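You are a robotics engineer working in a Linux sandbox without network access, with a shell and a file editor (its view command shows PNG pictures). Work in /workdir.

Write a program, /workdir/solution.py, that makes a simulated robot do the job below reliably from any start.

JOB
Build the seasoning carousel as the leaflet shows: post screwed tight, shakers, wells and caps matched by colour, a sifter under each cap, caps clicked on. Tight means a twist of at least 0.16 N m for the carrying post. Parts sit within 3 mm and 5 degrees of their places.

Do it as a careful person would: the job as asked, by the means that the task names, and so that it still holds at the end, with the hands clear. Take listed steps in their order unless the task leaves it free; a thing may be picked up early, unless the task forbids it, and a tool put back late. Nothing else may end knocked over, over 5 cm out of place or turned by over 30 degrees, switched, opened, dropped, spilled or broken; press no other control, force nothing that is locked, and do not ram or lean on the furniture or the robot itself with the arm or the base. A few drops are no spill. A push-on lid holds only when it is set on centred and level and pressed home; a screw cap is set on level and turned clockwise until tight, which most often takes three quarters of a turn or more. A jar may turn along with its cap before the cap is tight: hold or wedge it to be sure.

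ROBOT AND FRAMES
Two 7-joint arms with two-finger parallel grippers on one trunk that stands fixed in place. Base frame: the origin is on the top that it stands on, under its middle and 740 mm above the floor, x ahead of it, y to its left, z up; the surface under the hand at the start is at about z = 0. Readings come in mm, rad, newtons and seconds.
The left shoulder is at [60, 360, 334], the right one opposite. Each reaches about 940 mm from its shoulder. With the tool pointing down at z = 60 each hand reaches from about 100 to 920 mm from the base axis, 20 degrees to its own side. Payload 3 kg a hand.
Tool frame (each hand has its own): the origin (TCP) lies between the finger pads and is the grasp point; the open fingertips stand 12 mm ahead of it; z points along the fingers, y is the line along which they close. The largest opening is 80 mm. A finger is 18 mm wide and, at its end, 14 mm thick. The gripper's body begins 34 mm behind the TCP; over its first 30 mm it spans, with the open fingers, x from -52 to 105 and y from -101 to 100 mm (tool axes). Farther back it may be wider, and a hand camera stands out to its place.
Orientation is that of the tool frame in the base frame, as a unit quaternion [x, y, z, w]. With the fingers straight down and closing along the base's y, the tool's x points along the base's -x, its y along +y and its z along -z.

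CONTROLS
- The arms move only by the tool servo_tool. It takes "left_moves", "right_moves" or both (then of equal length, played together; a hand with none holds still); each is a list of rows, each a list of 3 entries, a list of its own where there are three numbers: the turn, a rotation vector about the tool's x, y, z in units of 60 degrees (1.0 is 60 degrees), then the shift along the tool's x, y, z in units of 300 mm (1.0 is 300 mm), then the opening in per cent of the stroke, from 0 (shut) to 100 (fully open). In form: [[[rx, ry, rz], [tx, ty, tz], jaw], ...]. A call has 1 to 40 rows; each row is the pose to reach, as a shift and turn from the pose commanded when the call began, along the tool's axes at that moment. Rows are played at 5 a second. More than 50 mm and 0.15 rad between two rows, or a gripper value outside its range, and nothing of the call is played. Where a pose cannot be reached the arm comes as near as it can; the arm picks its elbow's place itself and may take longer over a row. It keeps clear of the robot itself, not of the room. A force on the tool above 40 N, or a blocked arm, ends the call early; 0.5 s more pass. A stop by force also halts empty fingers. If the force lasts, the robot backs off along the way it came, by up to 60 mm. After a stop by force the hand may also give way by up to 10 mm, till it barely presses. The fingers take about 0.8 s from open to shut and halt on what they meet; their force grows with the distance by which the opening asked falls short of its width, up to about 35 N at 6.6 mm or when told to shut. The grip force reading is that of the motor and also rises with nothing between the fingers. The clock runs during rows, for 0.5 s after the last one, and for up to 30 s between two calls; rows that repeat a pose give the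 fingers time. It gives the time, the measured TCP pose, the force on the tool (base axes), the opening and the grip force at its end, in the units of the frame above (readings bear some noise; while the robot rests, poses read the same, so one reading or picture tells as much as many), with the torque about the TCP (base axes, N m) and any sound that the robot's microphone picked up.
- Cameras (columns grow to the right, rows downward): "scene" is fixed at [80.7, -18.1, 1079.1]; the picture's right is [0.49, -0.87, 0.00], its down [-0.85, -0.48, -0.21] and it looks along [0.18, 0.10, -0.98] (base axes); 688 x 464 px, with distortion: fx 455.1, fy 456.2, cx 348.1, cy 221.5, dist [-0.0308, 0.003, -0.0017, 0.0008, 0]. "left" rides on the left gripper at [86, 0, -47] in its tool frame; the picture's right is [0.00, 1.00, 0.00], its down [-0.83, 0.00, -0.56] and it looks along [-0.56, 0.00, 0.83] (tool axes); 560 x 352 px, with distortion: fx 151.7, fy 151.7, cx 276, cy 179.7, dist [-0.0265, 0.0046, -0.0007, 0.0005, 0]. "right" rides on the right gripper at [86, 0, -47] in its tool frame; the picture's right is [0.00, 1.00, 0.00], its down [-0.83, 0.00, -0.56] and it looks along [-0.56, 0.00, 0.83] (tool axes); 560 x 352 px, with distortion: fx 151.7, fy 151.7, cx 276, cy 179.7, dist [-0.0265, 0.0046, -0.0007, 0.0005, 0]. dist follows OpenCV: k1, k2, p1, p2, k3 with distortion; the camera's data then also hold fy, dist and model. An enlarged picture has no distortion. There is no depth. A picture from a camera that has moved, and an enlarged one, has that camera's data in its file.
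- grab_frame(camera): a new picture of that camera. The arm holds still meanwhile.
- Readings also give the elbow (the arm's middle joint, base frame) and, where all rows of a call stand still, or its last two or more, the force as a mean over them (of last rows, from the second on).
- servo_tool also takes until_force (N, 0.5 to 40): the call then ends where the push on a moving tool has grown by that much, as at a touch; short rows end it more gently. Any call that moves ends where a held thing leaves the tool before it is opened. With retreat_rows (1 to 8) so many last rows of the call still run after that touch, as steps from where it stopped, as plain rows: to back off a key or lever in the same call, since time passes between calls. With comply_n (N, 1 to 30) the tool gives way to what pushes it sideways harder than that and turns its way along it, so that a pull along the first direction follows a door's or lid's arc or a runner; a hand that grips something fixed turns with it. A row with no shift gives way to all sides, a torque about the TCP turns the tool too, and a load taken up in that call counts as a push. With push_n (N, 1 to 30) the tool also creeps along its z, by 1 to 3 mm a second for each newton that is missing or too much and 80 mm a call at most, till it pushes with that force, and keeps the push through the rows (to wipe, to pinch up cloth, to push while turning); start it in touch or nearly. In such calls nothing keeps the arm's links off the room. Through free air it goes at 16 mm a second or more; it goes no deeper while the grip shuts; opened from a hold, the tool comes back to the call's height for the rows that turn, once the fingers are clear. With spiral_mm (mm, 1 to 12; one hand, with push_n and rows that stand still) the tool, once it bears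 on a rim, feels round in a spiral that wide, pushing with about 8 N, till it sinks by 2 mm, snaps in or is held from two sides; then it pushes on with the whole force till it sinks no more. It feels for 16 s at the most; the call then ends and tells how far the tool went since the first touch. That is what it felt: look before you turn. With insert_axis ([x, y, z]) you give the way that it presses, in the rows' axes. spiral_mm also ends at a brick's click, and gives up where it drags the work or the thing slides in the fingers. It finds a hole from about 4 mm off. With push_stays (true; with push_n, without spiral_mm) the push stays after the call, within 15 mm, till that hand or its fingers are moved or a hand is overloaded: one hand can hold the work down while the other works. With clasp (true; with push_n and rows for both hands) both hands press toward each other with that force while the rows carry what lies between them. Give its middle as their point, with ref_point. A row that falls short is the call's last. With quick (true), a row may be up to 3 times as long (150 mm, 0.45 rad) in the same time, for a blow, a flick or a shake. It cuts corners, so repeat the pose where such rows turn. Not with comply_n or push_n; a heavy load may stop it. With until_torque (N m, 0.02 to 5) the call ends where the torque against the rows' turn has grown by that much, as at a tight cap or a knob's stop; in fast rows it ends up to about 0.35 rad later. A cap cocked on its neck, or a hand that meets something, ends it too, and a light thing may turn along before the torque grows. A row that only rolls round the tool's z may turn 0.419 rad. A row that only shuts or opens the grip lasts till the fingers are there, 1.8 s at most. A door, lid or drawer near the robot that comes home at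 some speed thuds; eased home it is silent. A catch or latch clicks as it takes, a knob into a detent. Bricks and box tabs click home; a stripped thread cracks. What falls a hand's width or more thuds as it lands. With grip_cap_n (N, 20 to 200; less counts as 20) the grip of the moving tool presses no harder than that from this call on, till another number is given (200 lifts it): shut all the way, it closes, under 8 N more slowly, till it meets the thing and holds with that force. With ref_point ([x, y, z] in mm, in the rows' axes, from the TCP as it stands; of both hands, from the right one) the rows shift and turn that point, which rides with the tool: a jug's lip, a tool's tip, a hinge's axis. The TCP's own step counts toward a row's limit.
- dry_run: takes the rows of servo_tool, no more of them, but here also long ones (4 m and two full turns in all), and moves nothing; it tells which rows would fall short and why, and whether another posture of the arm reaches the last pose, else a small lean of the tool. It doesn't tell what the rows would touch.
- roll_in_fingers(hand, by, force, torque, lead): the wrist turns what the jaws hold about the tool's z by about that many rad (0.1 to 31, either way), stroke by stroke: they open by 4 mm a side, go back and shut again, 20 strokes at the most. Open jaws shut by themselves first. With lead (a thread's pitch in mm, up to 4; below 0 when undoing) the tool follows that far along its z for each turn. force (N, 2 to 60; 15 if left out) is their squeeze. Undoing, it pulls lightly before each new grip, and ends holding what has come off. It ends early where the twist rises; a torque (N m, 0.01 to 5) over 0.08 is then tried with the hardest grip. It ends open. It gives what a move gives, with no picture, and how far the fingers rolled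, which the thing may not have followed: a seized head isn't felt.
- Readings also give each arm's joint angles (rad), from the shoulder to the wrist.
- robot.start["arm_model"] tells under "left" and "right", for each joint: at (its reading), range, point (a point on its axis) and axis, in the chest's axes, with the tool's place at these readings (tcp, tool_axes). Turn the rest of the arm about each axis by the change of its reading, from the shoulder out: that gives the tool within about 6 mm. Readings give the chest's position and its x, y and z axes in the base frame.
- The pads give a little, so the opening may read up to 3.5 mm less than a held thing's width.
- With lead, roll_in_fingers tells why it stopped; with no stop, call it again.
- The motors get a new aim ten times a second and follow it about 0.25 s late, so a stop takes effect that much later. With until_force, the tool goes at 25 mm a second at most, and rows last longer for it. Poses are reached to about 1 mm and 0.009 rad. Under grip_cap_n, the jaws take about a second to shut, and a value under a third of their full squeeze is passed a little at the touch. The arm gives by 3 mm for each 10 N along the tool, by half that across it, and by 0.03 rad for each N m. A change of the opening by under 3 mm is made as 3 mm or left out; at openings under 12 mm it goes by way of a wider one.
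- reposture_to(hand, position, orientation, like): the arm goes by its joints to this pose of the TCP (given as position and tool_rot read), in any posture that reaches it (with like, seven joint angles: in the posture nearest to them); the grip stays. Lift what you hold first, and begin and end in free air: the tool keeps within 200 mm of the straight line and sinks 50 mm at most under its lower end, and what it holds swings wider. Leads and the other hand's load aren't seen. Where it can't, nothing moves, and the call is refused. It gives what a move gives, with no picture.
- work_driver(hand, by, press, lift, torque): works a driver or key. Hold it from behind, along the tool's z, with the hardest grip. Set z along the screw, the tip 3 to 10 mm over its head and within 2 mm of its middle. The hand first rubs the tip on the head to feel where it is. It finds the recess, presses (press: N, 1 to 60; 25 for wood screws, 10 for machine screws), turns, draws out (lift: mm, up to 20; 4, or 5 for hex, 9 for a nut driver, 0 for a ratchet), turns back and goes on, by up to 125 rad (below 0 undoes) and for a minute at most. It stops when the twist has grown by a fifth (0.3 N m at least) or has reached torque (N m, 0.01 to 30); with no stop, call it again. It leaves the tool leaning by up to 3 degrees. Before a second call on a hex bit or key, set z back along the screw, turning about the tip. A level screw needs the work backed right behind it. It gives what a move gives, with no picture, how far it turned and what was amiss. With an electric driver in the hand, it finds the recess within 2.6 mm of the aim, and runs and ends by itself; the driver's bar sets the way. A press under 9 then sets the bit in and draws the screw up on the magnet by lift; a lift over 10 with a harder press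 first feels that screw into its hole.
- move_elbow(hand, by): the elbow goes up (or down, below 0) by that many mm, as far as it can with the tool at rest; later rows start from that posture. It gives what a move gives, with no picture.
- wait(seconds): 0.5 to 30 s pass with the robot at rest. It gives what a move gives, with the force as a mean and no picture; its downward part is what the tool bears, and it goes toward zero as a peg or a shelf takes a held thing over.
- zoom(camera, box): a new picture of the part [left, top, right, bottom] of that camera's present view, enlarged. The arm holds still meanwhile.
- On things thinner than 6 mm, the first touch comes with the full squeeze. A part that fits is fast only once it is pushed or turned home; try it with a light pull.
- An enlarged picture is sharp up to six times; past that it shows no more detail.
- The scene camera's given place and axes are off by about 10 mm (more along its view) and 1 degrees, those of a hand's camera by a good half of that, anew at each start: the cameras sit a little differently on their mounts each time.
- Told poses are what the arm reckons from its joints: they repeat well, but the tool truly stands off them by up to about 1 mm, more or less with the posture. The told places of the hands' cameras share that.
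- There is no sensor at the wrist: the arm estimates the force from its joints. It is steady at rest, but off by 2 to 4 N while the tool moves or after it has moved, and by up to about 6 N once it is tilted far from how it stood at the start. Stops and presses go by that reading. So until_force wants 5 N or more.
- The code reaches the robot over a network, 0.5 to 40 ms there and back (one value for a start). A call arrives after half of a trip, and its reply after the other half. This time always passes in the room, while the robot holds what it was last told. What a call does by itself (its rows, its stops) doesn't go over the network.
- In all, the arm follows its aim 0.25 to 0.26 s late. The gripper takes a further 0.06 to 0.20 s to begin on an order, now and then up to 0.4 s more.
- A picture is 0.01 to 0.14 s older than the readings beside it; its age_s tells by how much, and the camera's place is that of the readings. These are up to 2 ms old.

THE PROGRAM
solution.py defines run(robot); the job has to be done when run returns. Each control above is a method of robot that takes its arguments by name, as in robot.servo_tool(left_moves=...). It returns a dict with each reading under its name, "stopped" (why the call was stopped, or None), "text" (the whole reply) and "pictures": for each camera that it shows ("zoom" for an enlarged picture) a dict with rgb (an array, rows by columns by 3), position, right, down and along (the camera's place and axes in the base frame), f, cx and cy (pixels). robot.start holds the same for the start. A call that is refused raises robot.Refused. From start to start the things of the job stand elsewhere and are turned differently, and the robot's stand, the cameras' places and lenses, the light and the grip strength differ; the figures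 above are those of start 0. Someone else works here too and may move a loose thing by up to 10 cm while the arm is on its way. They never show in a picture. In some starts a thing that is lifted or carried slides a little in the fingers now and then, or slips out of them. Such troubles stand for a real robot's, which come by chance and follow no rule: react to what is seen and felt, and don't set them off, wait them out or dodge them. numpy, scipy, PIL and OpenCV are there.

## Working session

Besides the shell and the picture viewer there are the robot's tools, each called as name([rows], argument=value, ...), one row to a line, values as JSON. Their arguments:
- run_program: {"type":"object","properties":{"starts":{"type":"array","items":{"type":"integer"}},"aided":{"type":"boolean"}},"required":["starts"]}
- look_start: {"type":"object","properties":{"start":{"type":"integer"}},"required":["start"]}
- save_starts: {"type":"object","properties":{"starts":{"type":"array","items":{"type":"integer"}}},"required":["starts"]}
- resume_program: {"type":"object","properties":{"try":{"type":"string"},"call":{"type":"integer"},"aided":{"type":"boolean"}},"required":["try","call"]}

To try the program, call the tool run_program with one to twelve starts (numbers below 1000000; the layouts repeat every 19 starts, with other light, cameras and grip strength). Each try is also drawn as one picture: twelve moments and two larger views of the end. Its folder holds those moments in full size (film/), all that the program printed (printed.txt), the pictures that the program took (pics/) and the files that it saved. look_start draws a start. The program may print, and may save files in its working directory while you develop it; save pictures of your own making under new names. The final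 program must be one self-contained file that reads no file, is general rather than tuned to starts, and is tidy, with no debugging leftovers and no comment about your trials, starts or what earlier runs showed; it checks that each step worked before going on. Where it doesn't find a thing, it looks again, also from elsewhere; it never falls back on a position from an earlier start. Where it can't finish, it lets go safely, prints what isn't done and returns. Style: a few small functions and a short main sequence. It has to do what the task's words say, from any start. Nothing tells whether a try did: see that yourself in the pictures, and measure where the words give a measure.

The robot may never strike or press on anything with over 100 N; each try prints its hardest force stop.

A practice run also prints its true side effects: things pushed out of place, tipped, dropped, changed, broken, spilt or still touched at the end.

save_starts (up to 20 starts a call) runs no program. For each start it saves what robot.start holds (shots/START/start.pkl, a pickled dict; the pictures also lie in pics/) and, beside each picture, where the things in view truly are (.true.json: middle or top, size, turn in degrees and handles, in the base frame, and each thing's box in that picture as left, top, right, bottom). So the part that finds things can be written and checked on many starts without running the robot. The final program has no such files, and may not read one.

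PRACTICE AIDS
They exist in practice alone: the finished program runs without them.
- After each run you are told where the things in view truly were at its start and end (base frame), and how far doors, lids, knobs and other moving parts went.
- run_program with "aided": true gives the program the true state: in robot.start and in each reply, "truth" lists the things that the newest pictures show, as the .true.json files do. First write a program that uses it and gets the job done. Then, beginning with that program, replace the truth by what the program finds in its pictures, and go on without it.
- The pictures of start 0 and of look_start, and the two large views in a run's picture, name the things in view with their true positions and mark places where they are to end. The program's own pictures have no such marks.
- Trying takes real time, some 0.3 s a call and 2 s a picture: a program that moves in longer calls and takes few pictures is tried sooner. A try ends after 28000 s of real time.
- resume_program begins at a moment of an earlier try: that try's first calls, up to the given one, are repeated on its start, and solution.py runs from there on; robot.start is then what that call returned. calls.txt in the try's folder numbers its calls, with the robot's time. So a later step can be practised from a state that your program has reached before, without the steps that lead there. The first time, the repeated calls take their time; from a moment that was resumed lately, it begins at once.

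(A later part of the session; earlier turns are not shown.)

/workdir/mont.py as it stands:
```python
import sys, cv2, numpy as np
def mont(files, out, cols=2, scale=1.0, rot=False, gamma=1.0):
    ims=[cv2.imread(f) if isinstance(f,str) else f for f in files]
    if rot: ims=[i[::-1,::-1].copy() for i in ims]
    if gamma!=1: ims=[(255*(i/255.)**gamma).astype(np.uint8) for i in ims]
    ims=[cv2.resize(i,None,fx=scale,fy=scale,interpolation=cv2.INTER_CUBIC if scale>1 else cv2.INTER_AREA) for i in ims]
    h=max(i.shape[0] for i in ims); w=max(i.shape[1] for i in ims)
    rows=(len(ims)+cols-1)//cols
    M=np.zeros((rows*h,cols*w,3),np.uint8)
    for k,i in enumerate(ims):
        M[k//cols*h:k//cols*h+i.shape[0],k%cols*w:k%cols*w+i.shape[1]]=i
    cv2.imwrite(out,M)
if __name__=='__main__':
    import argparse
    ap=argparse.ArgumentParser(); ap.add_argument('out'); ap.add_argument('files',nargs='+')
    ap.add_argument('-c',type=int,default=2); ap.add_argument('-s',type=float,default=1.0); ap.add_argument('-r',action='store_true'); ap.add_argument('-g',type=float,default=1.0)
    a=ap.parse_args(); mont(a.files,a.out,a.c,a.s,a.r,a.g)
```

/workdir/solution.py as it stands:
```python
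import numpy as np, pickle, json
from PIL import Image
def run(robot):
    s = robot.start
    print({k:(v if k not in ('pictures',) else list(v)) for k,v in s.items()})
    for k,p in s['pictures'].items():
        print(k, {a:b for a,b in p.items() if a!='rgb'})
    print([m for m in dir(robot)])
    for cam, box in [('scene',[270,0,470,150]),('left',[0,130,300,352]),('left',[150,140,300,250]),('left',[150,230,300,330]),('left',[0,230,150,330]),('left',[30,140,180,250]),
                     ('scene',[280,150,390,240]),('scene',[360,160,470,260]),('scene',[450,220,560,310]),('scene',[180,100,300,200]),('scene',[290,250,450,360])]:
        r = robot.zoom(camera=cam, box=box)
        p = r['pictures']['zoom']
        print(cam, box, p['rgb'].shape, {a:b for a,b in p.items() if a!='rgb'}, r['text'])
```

View /workdir/tmp/a.png

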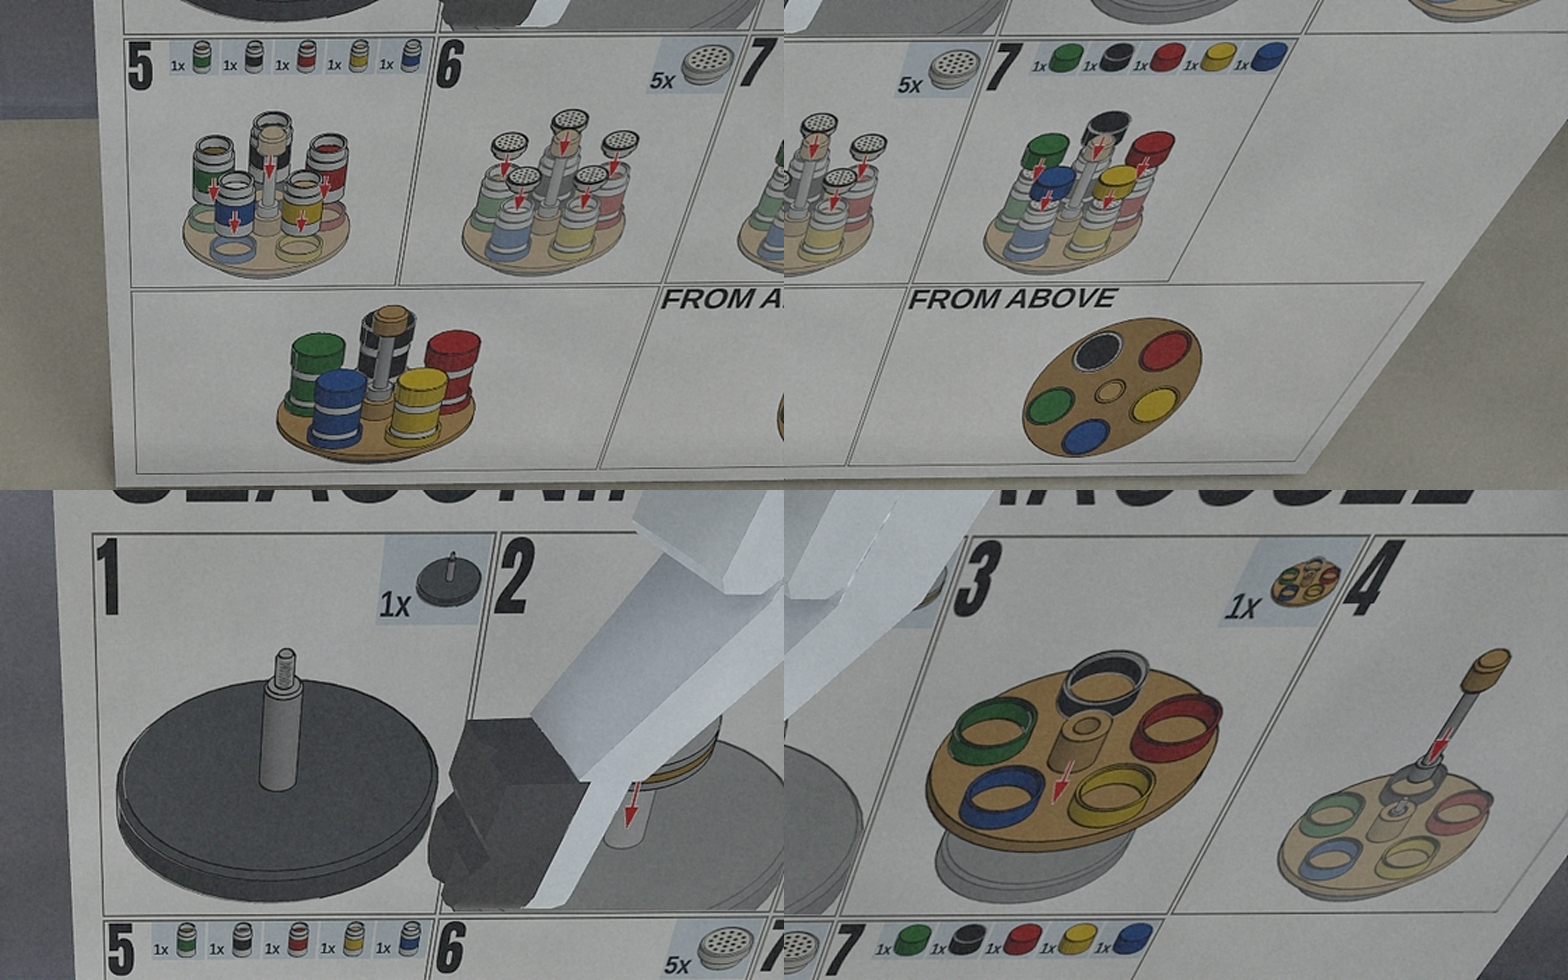

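View /workdir/tmp/b.png

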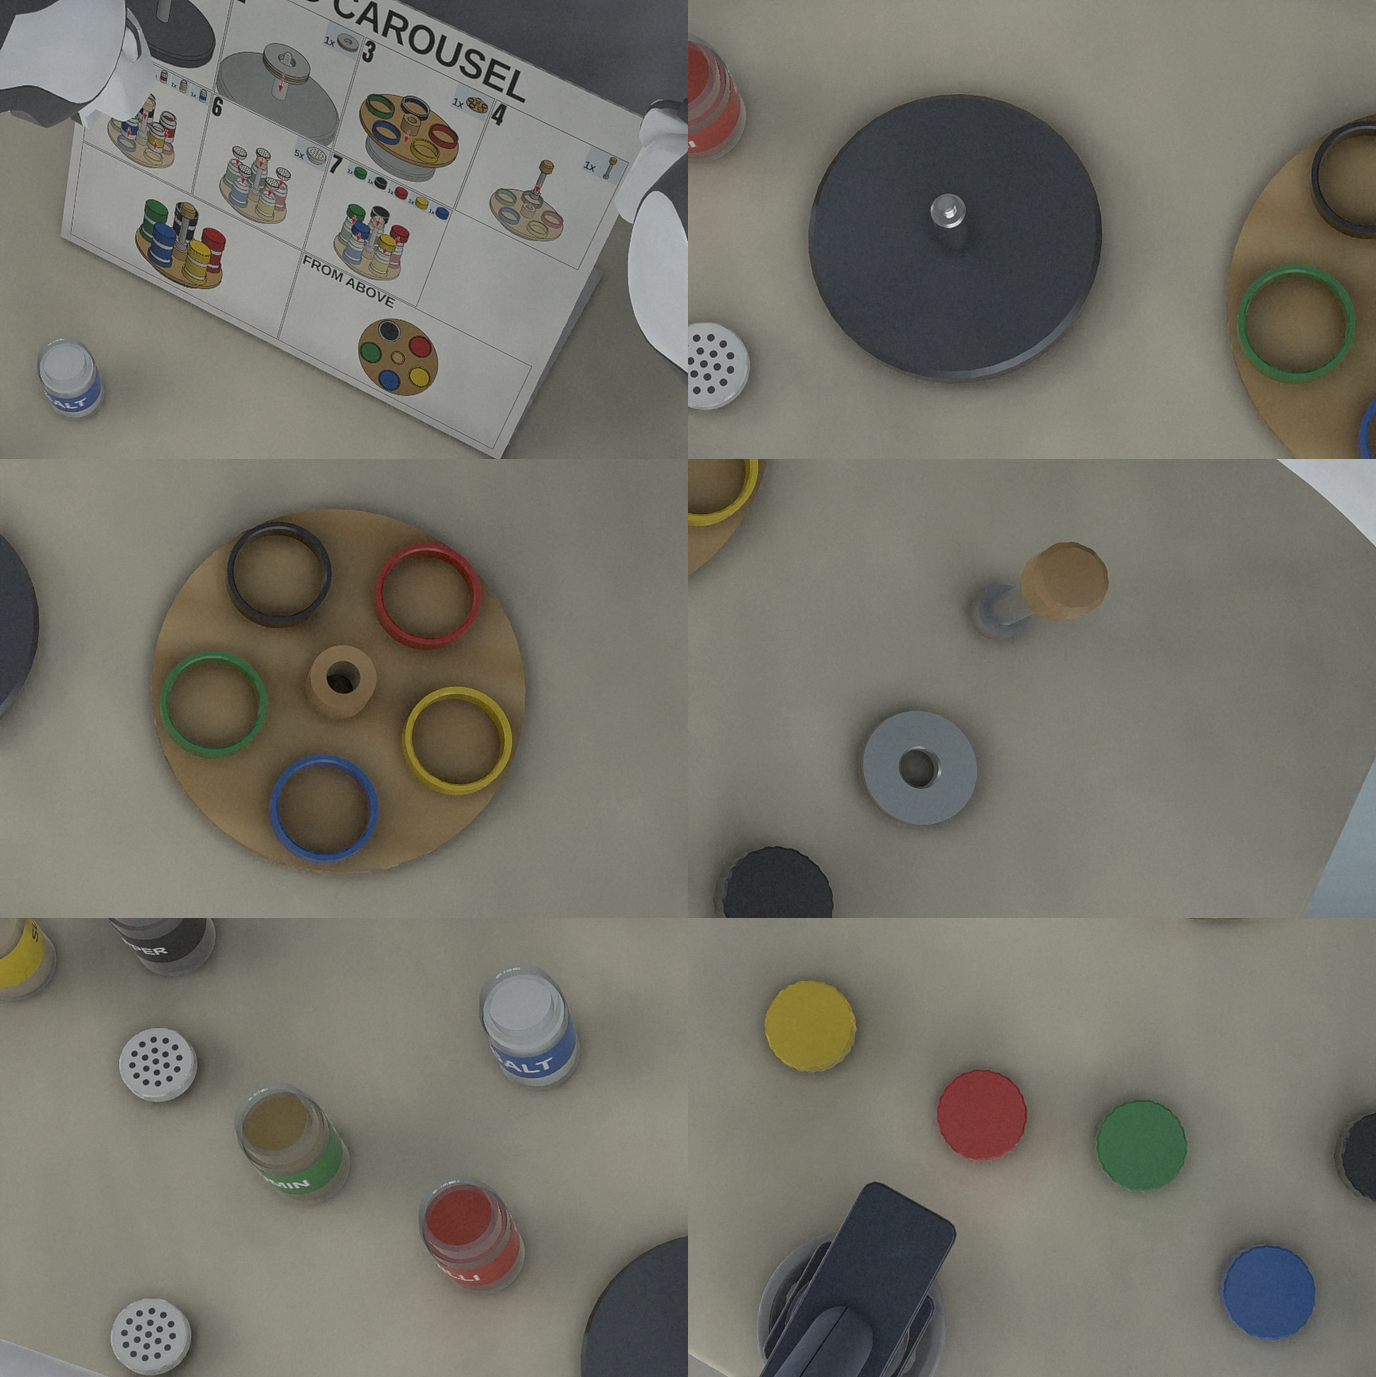

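View /workdir/runs/002_start0/film.png

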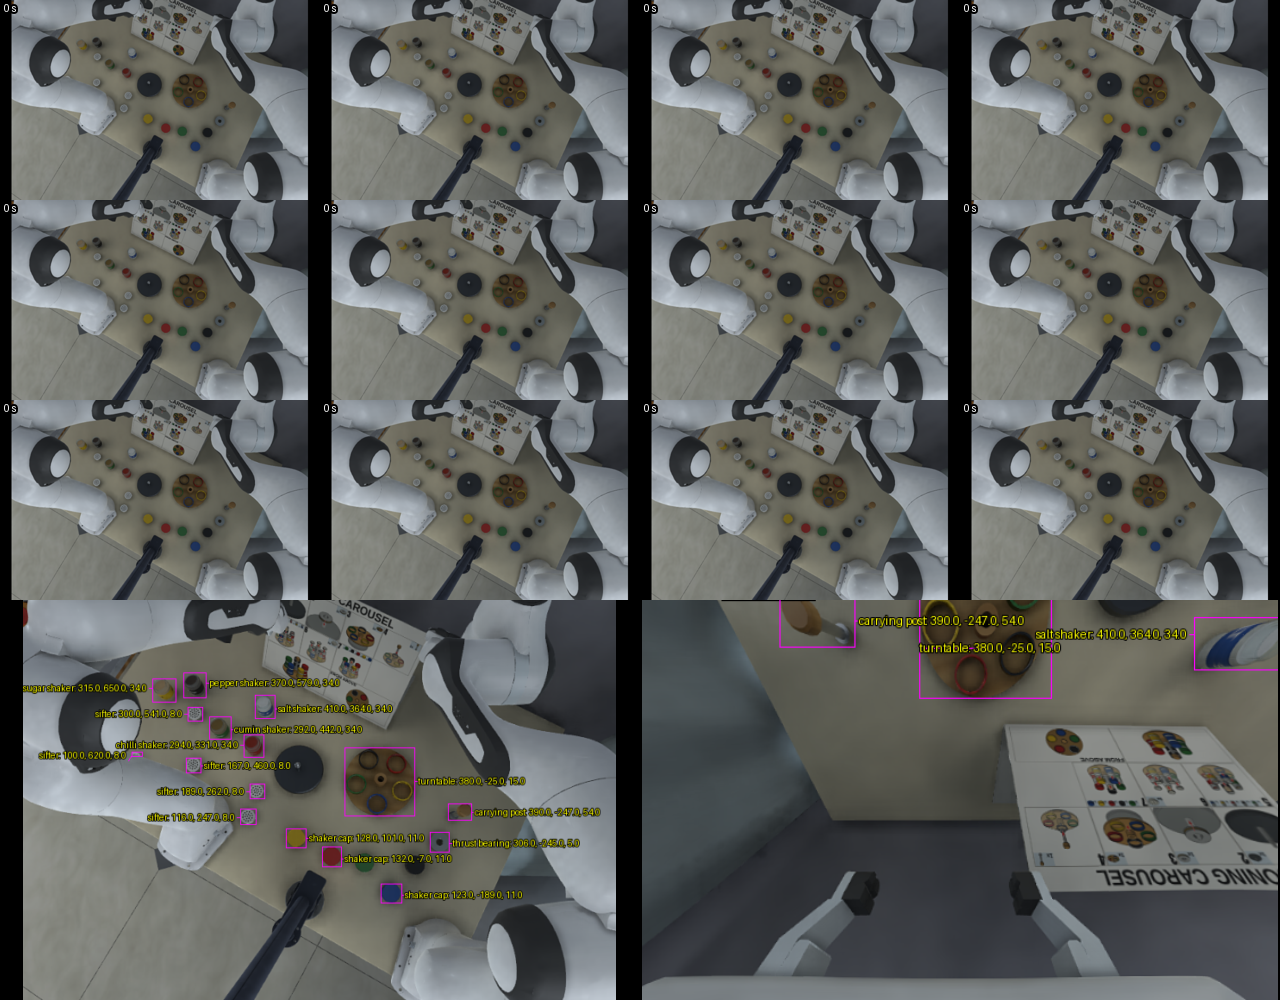

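```bash
cd /workdir; ls shots/1 shots/1/pics; python3 mont.py tmp/a.png $(for i in 1 2 3 4 5 6; do echo shots/$i/pics/000_scene.png; done) -g 0.8
python3 mont.py tmp/b.png $(for i in 7 8 9 10 11 12; do echo shots/$i/pics/000_scene.png; done) -g 0.8
python3 mont.py tmp/c.png $(for i in 13 14 15 16 17 18; do echo shots/$i/pics/000_scene.png; done) -g 0.8
python3 - <<'EOF'
import pickle, json, numpy as np
for i in range(19):
    s=pickle.load(open(f'shots/{i}/start.pkl','rb'))
    p=s['pictures']['scene']
    print(i,'L',s['left_position'],'R',s['right_position'],'cam',p['position'],p['along'],p['f'], s['chest position'])
    seen={}
    for c in ['scene','left','right']:
        for t in json.load(open(f'shots/{i}/pics/000_{c}.true.json'))['things']:
            seen[(t['name'],tuple(t['centre']))]=t
    print('   ', '; '.join(f"{n} {int(c[0])},{int(c[1])},{int(c[2])}" for n,c in sorted(seen)))
EOF
```

```text
shots/1:
pics
start.pkl

shots/1/pics:
000_left.json
000_left.png
000_left.true.json
000_right.json
000_right.png
000_right.true.json
000_scene.json
000_scene.png
000_scene.true.json
0 L [519.9, 425.0, 242.9] R [554.3, -77.3, 332.8] cam [  80.7  -18.1 1079.1] [ 0.18    0.1007 -0.9785] 455.1 [0.1, -0.2, 333.9]
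    carrying post 390,-247,54; chilli shaker 294,331,34; cumin shaker 292,442,34; pepper shaker 370,579,34; salt shaker 410,364,34; shaker cap 123,-189,11; shaker cap 128,101,11; shaker cap 132,-7,11; sifter 100,620,8; sifter 116,247,8; sifter 167,460,8; sifter 189,262,8; sifter 300,541,8; sugar shaker 315,650,34; thrust bearing 306,-245,5; turntable 380,-25,15
1 L [554.5, -94.9, 284.8] R [351.7, -513.5, 270.1] cam [-95.  -21.5 878.3] [ 0.4145 -0.1373 -0.8996] 307.5 [-0.0, 0.1, 334.0]
    carrying post 372,-633,54; chilli shaker 402,-73,34; cumin shaker 328,8,34; pepper shaker 286,82,34; salt shaker 406,31,34; shaker cap 157,-567,11; shaker cap 181,-323,11; shaker cap 211,-417,11; sifter 133,64,8; sifter 152,190,8; sifter 178,-30,8; sifter 287,151,8; sifter 300,-86,8; sugar shaker 361,238,34; thrust bearing 301,-636,5; turntable 380,-425,15
2 L [484.7, -22.5, 342.6] R [334.5, -413.4, 302.5] cam [-102.2  -32.3  876.6] [ 0.361  -0.2018 -0.9105] 314.2 [0.2, 0.0, 334.1]
    carrying post 431,-642,54; chilli shaker 411,-159,34; cumin shaker 340,35,34; pepper shaker 401,117,34; salt shaker 421,18,34; shaker cap 134,-230,11; shaker cap 141,-593,11; shaker cap 198,-384,11; sifter 110,213,8; sifter 174,-93,8; sifter 215,-27,8; sifter 226,71,8; sifter 290,-62,8; sugar shaker 298,237,34; thrust bearing 334,-642,5; turntable 414,-427,15
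3 L [462.1, 487.2, 301.8] R [599.8, 7.1, 311.0] cam [  45.8   17.5 1085.8] [ 0.1891  0.0924 -0.9776] 521.2 [0.2, -0.1, 334.0]
    carrying post 291,-80,54; chilli shaker 370,318,34; cumin shaker 291,446,34; pepper shaker 447,530,34; salt shaker 414,453,34; shaker cap 132,192,11; shaker cap 178,-171,11; shaker cap 258,36,11; sifter 133,557,8; sifter 167,267,8; sifter 187,464,8; sifter 212,342,8; sifter 270,556,8; sugar shaker 402,667,34; thrust bearing 304,-222,5; turntable 453,-34,15
4 L [486.9, 432.4, 334.9] R [534.5, -17.5, 263.8] cam [180.2 966.9 749.9] [ 0.1892 -0.7215 -0.6661] 435.1 [0.0, 0.0, 334.2]
    carrying post 496,-189,54; chilli shaker 354,312,34; cumin shaker 366,390,34; pepper shaker 308,579,34; salt shaker 351,462,34; shaker cap 105,64,11; shaker cap 139,-124,11; shaker cap 178,126,11; sifter 108,475,8; sifter 158,218,8; sifter 190,589,8; sifter 206,398,8; sifter 222,470,8; sugar shaker 386,543,34; thrust bearing 309,-220,5; turntable 380,-25,15
5 L [499.7, 380.4, 298.9] R [613.5, -101.0, 326.4] cam [ 117.    81.3 1102.5] [ 0.1653  0.0401 -0.9854] 585.6 [-0.1, 0.0, 334.0]
    carrying post 493,-201,54; chilli shaker 380,318,34; cumin shaker 428,403,34; pepper shaker 314,528,34; salt shaker 396,498,34; shaker cap 110,-140,11; shaker cap 165,160,11; shaker cap 216,58,11; sifter 128,448,8; sifter 162,233,8; sifter 235,469,8; sifter 264,636,8; sifter 290,360,8; sugar shaker 386,609,34; thrust bearing 327,-239,5; turntable 380,-25,15
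6 L [551.0, 169.7, 283.7] R [552.7, -377.6, 287.4] cam [  74.5  -63.2 1115.8] [ 0.2157  0.0559 -0.9749] 626.9 [-0.1, 0.1, 334.0]
    carrying post 535,-348,54; chilli shaker 350,149,34; cumin shaker 302,282,34; pepper shaker 320,352,34; salt shaker 398,229,34; shaker cap 110,-243,11; shaker cap 125,-136,11; shaker cap 138,-65,11; sifter 112,55,8; sifter 173,321,8; sifter 181,203,8; sifter 267,487,8; sifter 291,420,8; sugar shaker 373,473,34; thrust bearing 302,-376,5; turntable 396,-184,15
7 L [429.2, 416.8, 342.5] R [558.3, -42.0, 349.5] cam [254.3 998.4 824.1] [ 0.1031 -0.686  -0.7203] 490.0 [0.1, -0.1, 333.9]
    carrying post 461,-206,54; chilli shaker 398,315,34; cumin shaker 355,395,34; pepper shaker 399,571,34; salt shaker 298,485,34; shaker cap 150,-83,11; shaker cap 165,203,11; shaker cap 189,19,11; sifter 151,535,8; sifter 165,284,8; sifter 196,449,8; sifter 222,380,8; sifter 349,648,8; sugar shaker 420,660,34; thrust bearing 342,-229,5; turntable 395,-26,15
8 L [450.6, 498.4, 245.0] R [615.7, 38.3, 348.4] cam [  81.8   38.7 1111.2] [ 0.1442  0.0459 -0.9885] 529.5 [0.1, -0.1, 333.9]
    carrying post 459,-207,54; chilli shaker 432,294,34; cumin shaker 318,440,34; pepper shaker 287,590,34; salt shaker 400,504,34; shaker cap 104,-80,11; shaker cap 124,-210,11; shaker cap 138,132,11; shaker cap 159,48,11; sifter 147,261,8; sifter 192,461,8; sifter 217,530,8; sifter 322,348,8; sugar shaker 311,665,34; thrust bearing 314,-239,5; turntable 380,-25,15
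9 L [477.0, -89.8, 249.4] R [372.7, -558.9, 276.3] cam [ -14.2 -390.2 1077.6] [ 0.2449  0.1579 -0.9566] 473.2 [-0.1, 0.0, 334.1]
    carrying post 413,-612,54; chilli shaker 316,-74,34; cumin shaker 296,10,34; pepper shaker 345,182,34; salt shaker 344,81,34; shaker cap 119,-508,11; shaker cap 188,-685,11; shaker cap 209,-504,11; shaker cap 217,-331,11; shaker cap 283,-416,11; sifter 114,58,8; sifter 135,138,8; sifter 239,101,8; sugar shaker 424,227,34; thrust bearing 306,-612,5; turntable 426,-457,15
10 L [422.1, 340.6, 342.0] R [517.1, -7.6, 315.5] cam [ 120.8 1243.5  998.4] [ 0.1536 -0.731  -0.6649] 626.9 [-0.1, -0.1, 333.9]
    carrying post 511,-185,54; chilli shaker 303,324,34; cumin shaker 307,395,34; pepper shaker 313,589,34; salt shaker 312,465,34; shaker cap 116,169,11; shaker cap 142,27,11; shaker cap 224,-178,11; sifter 125,535,8; sifter 143,452,8; sifter 163,297,8; sifter 183,379,8; sifter 216,613,8; sugar shaker 434,655,34; thrust bearing 338,-195,5; turntable 437,-29,15
11 L [458.1, 476.3, 266.0] R [535.8, 4.8, 242.8] cam [ 262.6 1149.9  486.8] [ 0.0046 -0.9085 -0.418 ] 537.6 [-0.2, -0.1, 334.1]
    carrying post 411,-228,54; chilli shaker 309,305,34; cumin shaker 332,426,34; pepper shaker 340,537,34; salt shaker 395,385,34; shaker cap 126,174,11; shaker cap 140,-175,11; shaker cap 220,36,11; sifter 117,459,8; sifter 154,566,8; sifter 167,637,8; sifter 186,263,8; sifter 244,376,8; sugar shaker 291,618,34; thrust bearing 333,-211,5; turntable 452,-29,15
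12 L [505.9, 427.1, 279.1] R [578.6, -2.5, 340.5] cam [ -28.6   40.8 1066.5] [ 0.3038  0.0492 -0.9515] 591.3 [0.2, 0.1, 334.0]
    carrying post 458,-194,54; chilli shaker 401,315,34; cumin shaker 314,344,34; pepper shaker 360,515,34; salt shaker 405,420,34; shaker cap 125,-8,11; shaker cap 175,-173,11; shaker cap 186,68,11; shaker cap 240,-261,11; sifter 148,252,8; sifter 224,313,8; sifter 227,536,8; sifter 300,444,8; sugar shaker 317,624,34; thrust bearing 323,-219,5; turntable 391,-28,15
13 L [548.8, -110.2, 325.9] R [369.2, -380.9, 337.9] cam [ -19.1 -176.8 1119.5] [ 0.3084 -0.0309 -0.9507] 516.7 [-0.2, 0.0, 333.9]
    carrying post 435,-625,54; chilli shaker 297,-97,34; cumin shaker 368,10,34; pepper shaker 343,172,34; salt shaker 332,85,34; shaker cap 144,-260,11; shaker cap 168,-693,11; shaker cap 199,-341,11; sifter 98,-47,8; sifter 109,37,8; sifter 112,137,8; sifter 196,-93,8; sifter 258,80,8; sugar shaker 323,256,34; thrust bearing 301,-637,5; turntable 380,-425,15
14 L [530.1, 179.7, 268.0] R [504.2, -263.6, 343.5] cam [116.6 865.3 704.8] [ 0.2336 -0.7288 -0.6437] 426.2 [0.0, -0.0, 333.8]
    carrying post 395,-336,54; chilli shaker 430,216,34; cumin shaker 336,326,34; pepper shaker 407,480,34; salt shaker 418,314,34; shaker cap 122,-200,11; shaker cap 135,-99,11; shaker cap 207,-29,11; sifter 153,283,8; sifter 169,220,8; sifter 181,154,8; sifter 303,556,8; sifter 332,465,8; sugar shaker 423,397,34; thrust bearing 323,-300,5; turntable 392,-127,15
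15 L [557.2, -53.5, 346.6] R [363.2, -565.2, 254.8] cam [-94.8 -12.4 876.8] [ 0.4077 -0.0773 -0.9098] 392.4 [0.1, -0.0, 334.2]
    carrying post 397,-534,54; chilli shaker 394,28,34; cumin shaker 313,61,34; pepper shaker 329,226,34; salt shaker 410,156,34; shaker cap 165,-227,11; shaker cap 236,-315,11; shaker cap 237,-434,11; sifter 117,75,8; sifter 136,-85,8; sifter 145,234,8; sifter 175,317,8; sifter 342,153,8; sugar shaker 336,369,34; thrust bearing 304,-514,5; turntable 399,-336,15
16 L [470.6, 479.5, 242.5] R [590.0, -27.7, 264.2] cam [ 104.8 1203.5  978.9] [ 0.1722 -0.7068 -0.6861] 608.6 [-0.0, 0.1, 334.2]
    carrying post 419,-238,54; chilli shaker 390,327,34; cumin shaker 293,384,34; pepper shaker 311,580,34; salt shaker 346,479,34; shaker cap 144,-195,11; shaker cap 182,155,11; shaker cap 186,42,11; sifter 142,625,8; sifter 143,228,8; sifter 169,465,8; sifter 231,305,8; sifter 276,481,8; sugar shaker 387,575,34; thrust bearing 328,-225,5; turntable 435,-25,15
17 L [557.1, -101.1, 263.6] R [452.6, -496.5, 314.0] cam [ -56.2  -79.4 1089. ] [ 0.3496 -0.0283 -0.9365] 616.4 [-0.0, 0.0, 333.9]
    carrying post 416,-506,54; chilli shaker 445,-93,34; cumin shaker 383,24,34; pepper shaker 433,268,34; salt shaker 391,163,34; shaker cap 186,-234,11; shaker cap 187,-318,11; shaker cap 215,-411,11; sifter 100,59,8; sifter 168,120,8; sifter 183,-51,8; sifter 205,233,8; sifter 241,144,8; sugar shaker 387,359,34; thrust bearing 333,-511,5; turntable 390,-329,15
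18 L [465.6, 381.6, 337.4] R [568.5, -24.9, 276.5] cam [  25.1   -1.8 1049.4] [ 0.2594  0.1018 -0.9604] 527.9 [0.1, -0.1, 333.9]
    carrying post 428,-202,54; chilli shaker 331,310,34; cumin shaker 438,271,34; pepper shaker 292,533,34; salt shaker 415,449,34; shaker cap 124,-83,11; shaker cap 169,-199,11; shaker cap 184,164,11; shaker cap 214,34,11; sifter 163,246,8; sifter 188,523,8; sifter 206,377,8; sifter 303,379,8; sugar shaker 373,635,34; thrust bearing 328,-220,5; turntable 384,-27,15
```

View /workdir/tmp/a.png

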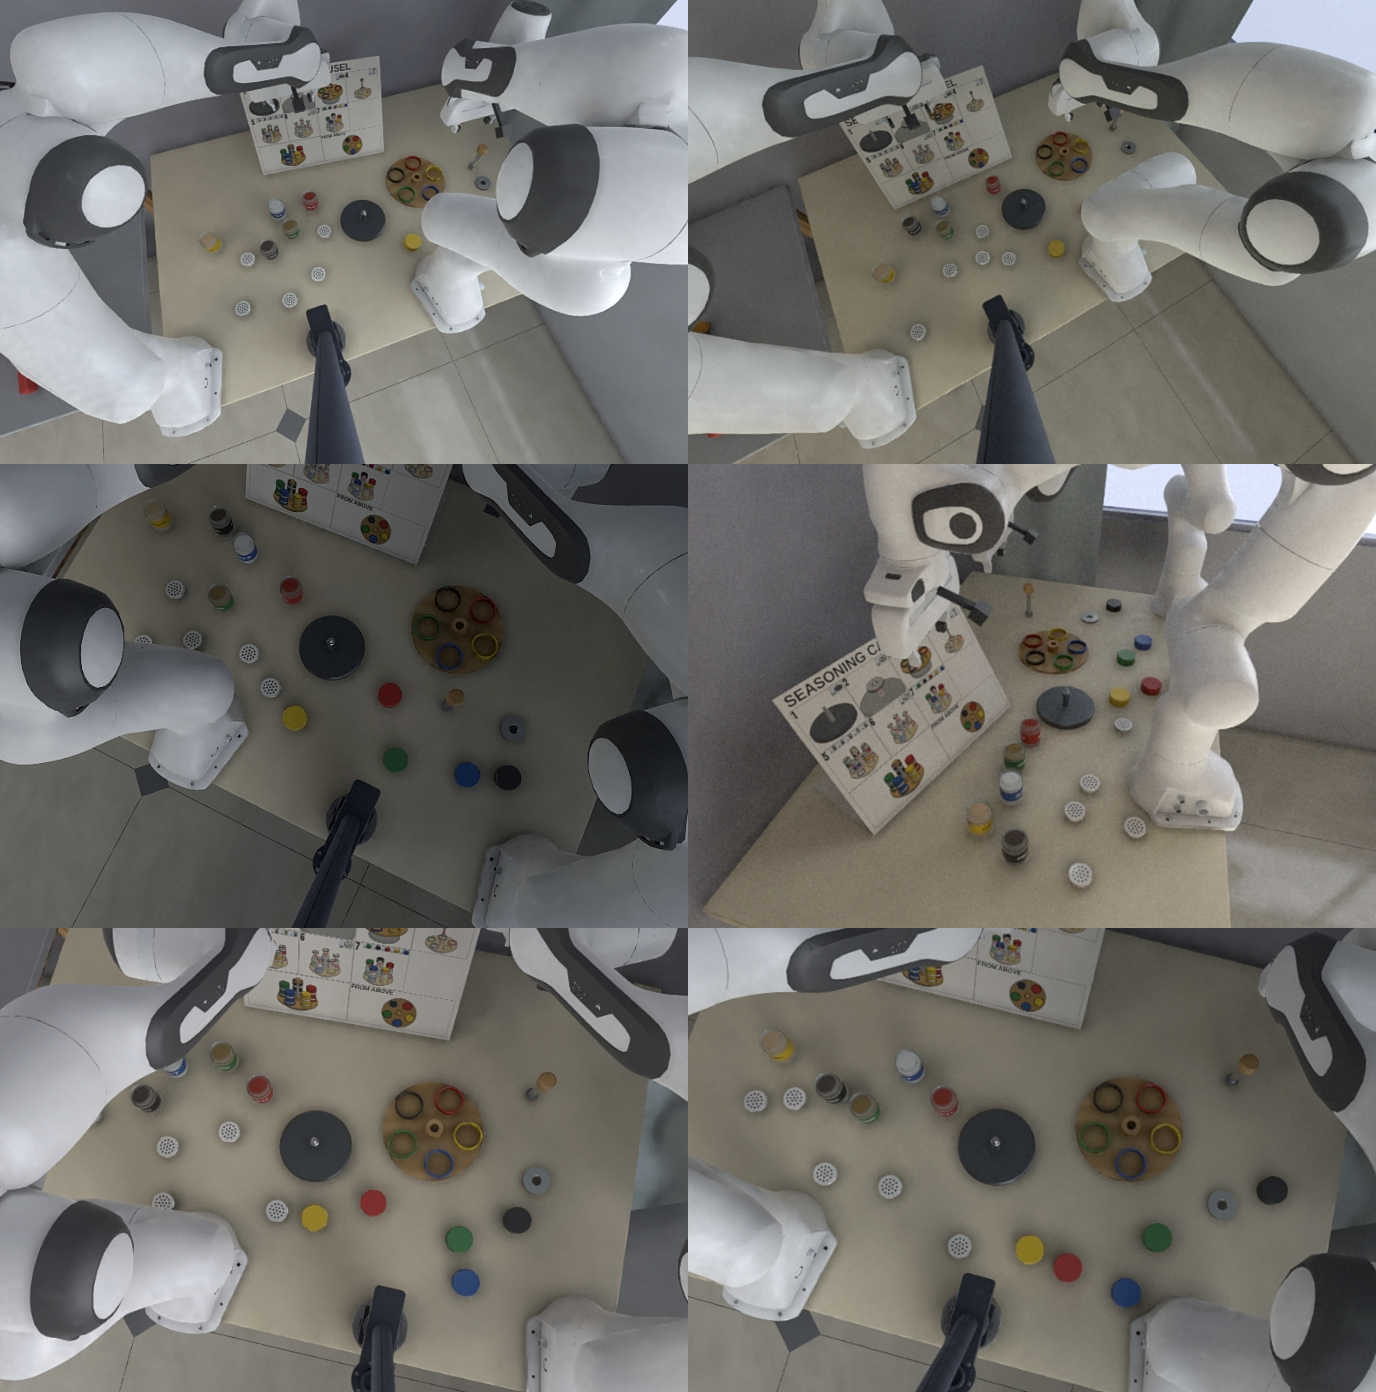

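View /workdir/tmp/b.png

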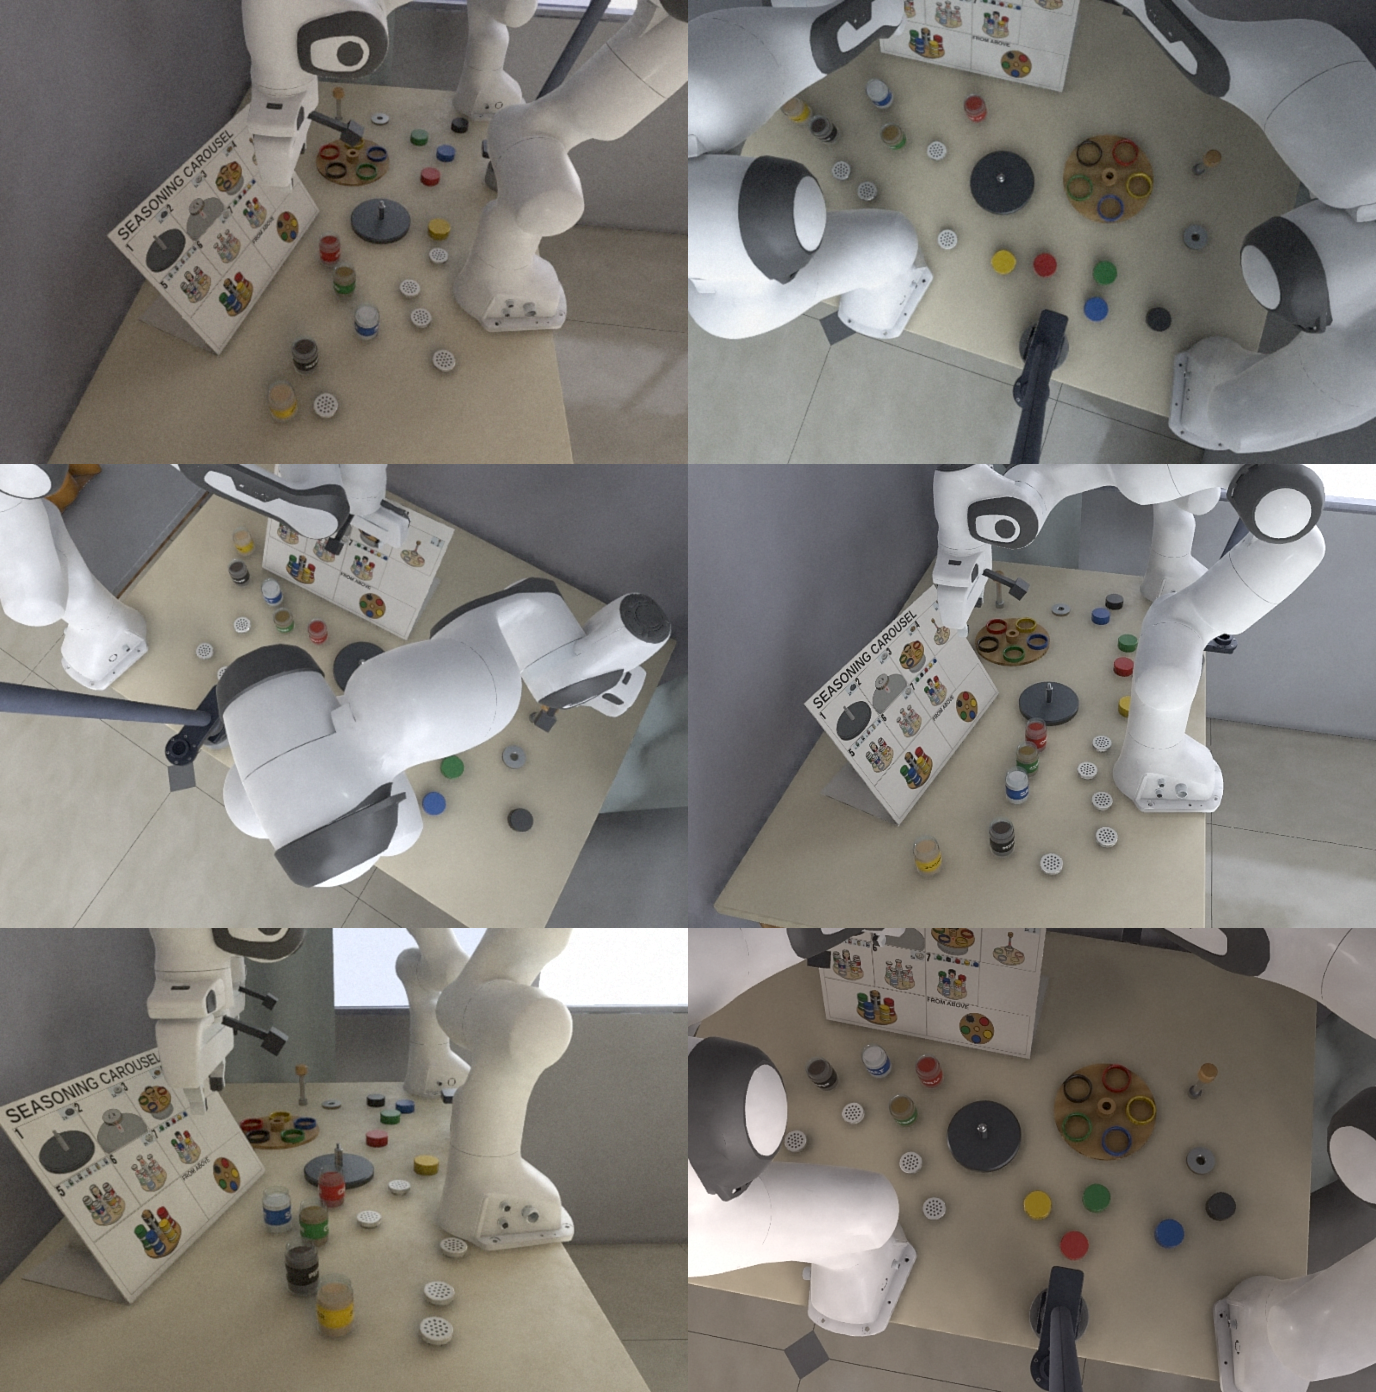

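View /workdir/tmp/c.png

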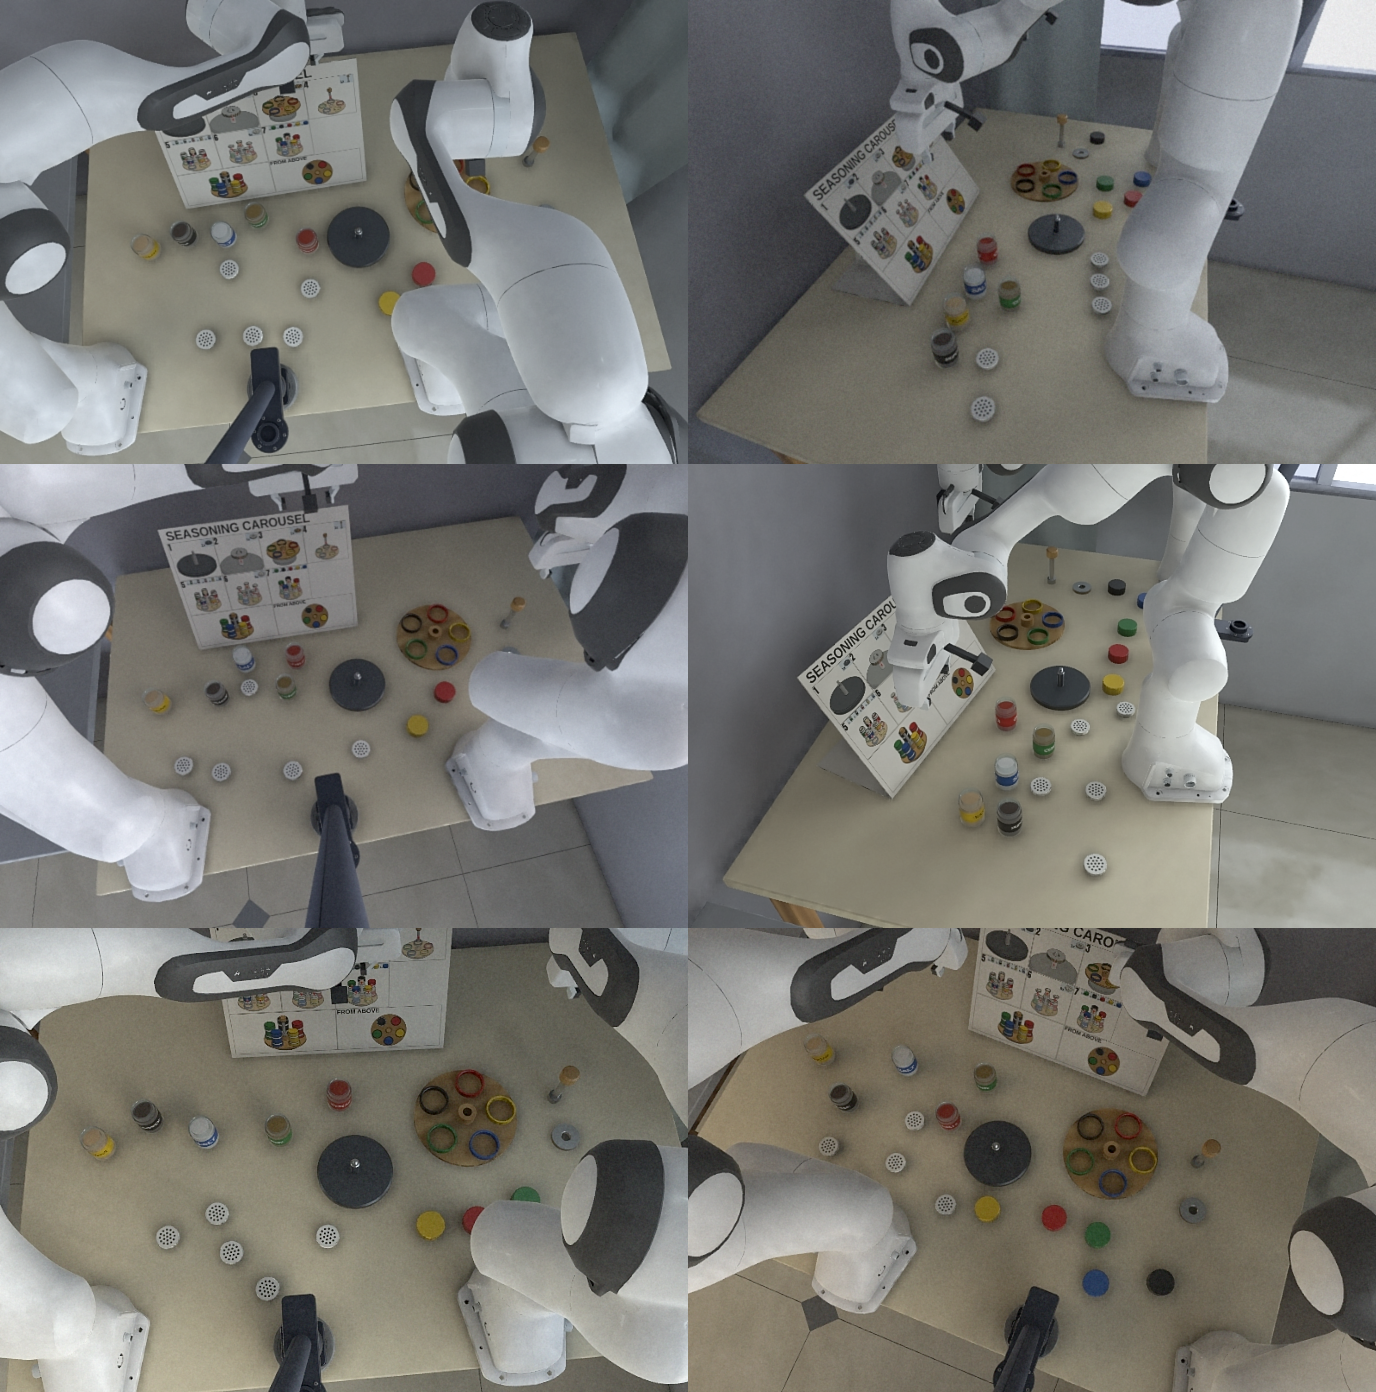

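```bash
cd /workdir; cat > devlib.py <<'EOF'
import numpy as np, cv2, pickle, time
from scipy.spatial.transform import Rotation as Rot
np.set_printoptions(precision=2, suppress=True, linewidth=160)
DOWN = np.diag([-1.0, 1.0, -1.0])
def tool(yaw=0.0, lean=0.0):
    return Rot.from_euler('z', yaw, degrees=True).as_matrix() @ DOWN @ Rot.from_euler('y', lean, degrees=True).as_matrix()
class Dev:
    def __init__(s, robot):
        s.r = robot; s.st = dict(robot.start); s.n = 0
        s.cmd = {h: s.pose(h) for h in ('left', 'right')}
        s.jaw = {h: min(100, s.st[h + '_width'] / .8) for h in ('left', 'right')}
    def pose(s, h):
        return np.array(s.st[h + '_position'], float), Rot.from_quat(s.st[h + '_tool_rot']).as_matrix()
    def rows(s, h, p, R, jaw=None, step=40, turn=.13, start=None):
        p0, R0 = start or s.cmd[h]
        jaw = s.jaw[h] if jaw is None else jaw
        d = R0.T @ (np.array(p, float) - p0); w = Rot.from_matrix(R0.T @ R).as_rotvec()
        n = int(max(1, np.ceil(np.linalg.norm(d) / step), np.ceil(np.linalg.norm(w) / turn)))
        return [[(w * k / n / (np.pi / 3)).tolist(), (d * k / n / 300).tolist(), jaw] for k in range(1, n + 1)]
    def take(s, r):
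        s.st.update({k: v for k, v in r.items()}); return r
    def go(s, h, p, R=None, jaw=None, step=40, hold=0, **kw):
        R = s.cmd[h][1] if R is None else R
        rows = s.rows(h, p, R, jaw, step)
        rows += [rows[-1]] * hold
        r = s.take(s.r.servo_tool(**{h + '_moves': rows}, **kw))
        s.jaw[h] = rows[-1][2]
        s.cmd[h] = s.pose(h) if (r['stopped'] or kw) else (np.array(p, float), R)
        e = s.pose(h)[0] - p
        print('go', h, np.array(p), 'err', e, 'F', r[h + '_ft_force'], 'T', r[h + '_ft_torque'], 'w', r[h + '_width'], 'q', r[h + '_joint angles'], r['stopped'], list(r.get('pictures', {})), extra(r))
        return r
    def dry(s, h, p, R):
        return s.r.dry_run(**{h + '_moves': s.rows(h, p, R, step=4000, turn=7)})
    def zoom(s, cam, box):
        return s.r.zoom(camera=cam, box=[int(b) for b in box])['pictures']['zoom']
    def camera(s, h):
        p, R = s.pose(h)
        C = np.array([[0, 1, 0], [-.827, 0, -.562], [-.562, 0, .827]]) @ R.T
        return p + R @ [86, 0, -47], C
    def zoom_at(s, h, P, half):
        c, C = s.camera(h); v = C @ (np.array(P) - c)
        u = np.array([276, 179.7]) + 151.7 * v[:2] / v[2]; k = half * 151.7 / v[2]
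        return s.zoom(h, [max(0, u[0] - 1.6 * k), max(0, u[1] - k), min(560, u[0] + 1.6 * k), min(352, u[1] + k)])
def extra(r):
    return [l for l in r['text'].split('\n') if not l.startswith(('left_', 'right_', 'time_s', 'chest'))]
EOF
cat > exp.py <<'EOF'
def run(robot):
    d = Dev(robot)
    r = d.go('left', [400, 425, 300], tool(0))
    print(r['text']); print(list(r))
    print(d.dry('left', [116,247,15], tool(0)))
    print(d.dry('left', [300,200,150], tool(0))['text'])
    print(d.dry('right', [116,247,15], tool(0))['text'])
    # side look at base
    d.go('right', [400, -150, 300], tool(0))
    d.go('right', [330, -25, 200], tool(0))
    robot.grab_frame(camera='right')
    d.zoom_at('right', [380,-25,15], 110)
    d.zoom_at('right', [290,200,25], 80)
    d.zoom_at('right', [390,-247,54], 70)
    d.zoom_at('right', [306,-245,5], 40)
    d.zoom('right', [160,200,400,352])
    d.go('right', [330, -25, 200], tool(90))
    robot.grab_frame(camera='right')
    d.go('right', [330, 60, 120], tool(90))
    robot.grab_frame(camera='right')
    d.zoom_at('right', [290,200,25], 60)
    d.zoom_at('right', [294,331,34], 45)
    d.zoom_at('right', [189,262,8], 30)
    d.go('right', [330, -25, 250], tool(90))
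    robot.grab_frame(camera='scene')
EOF
cat devlib.py exp.py > solution.py
```

```text
(no output)
```

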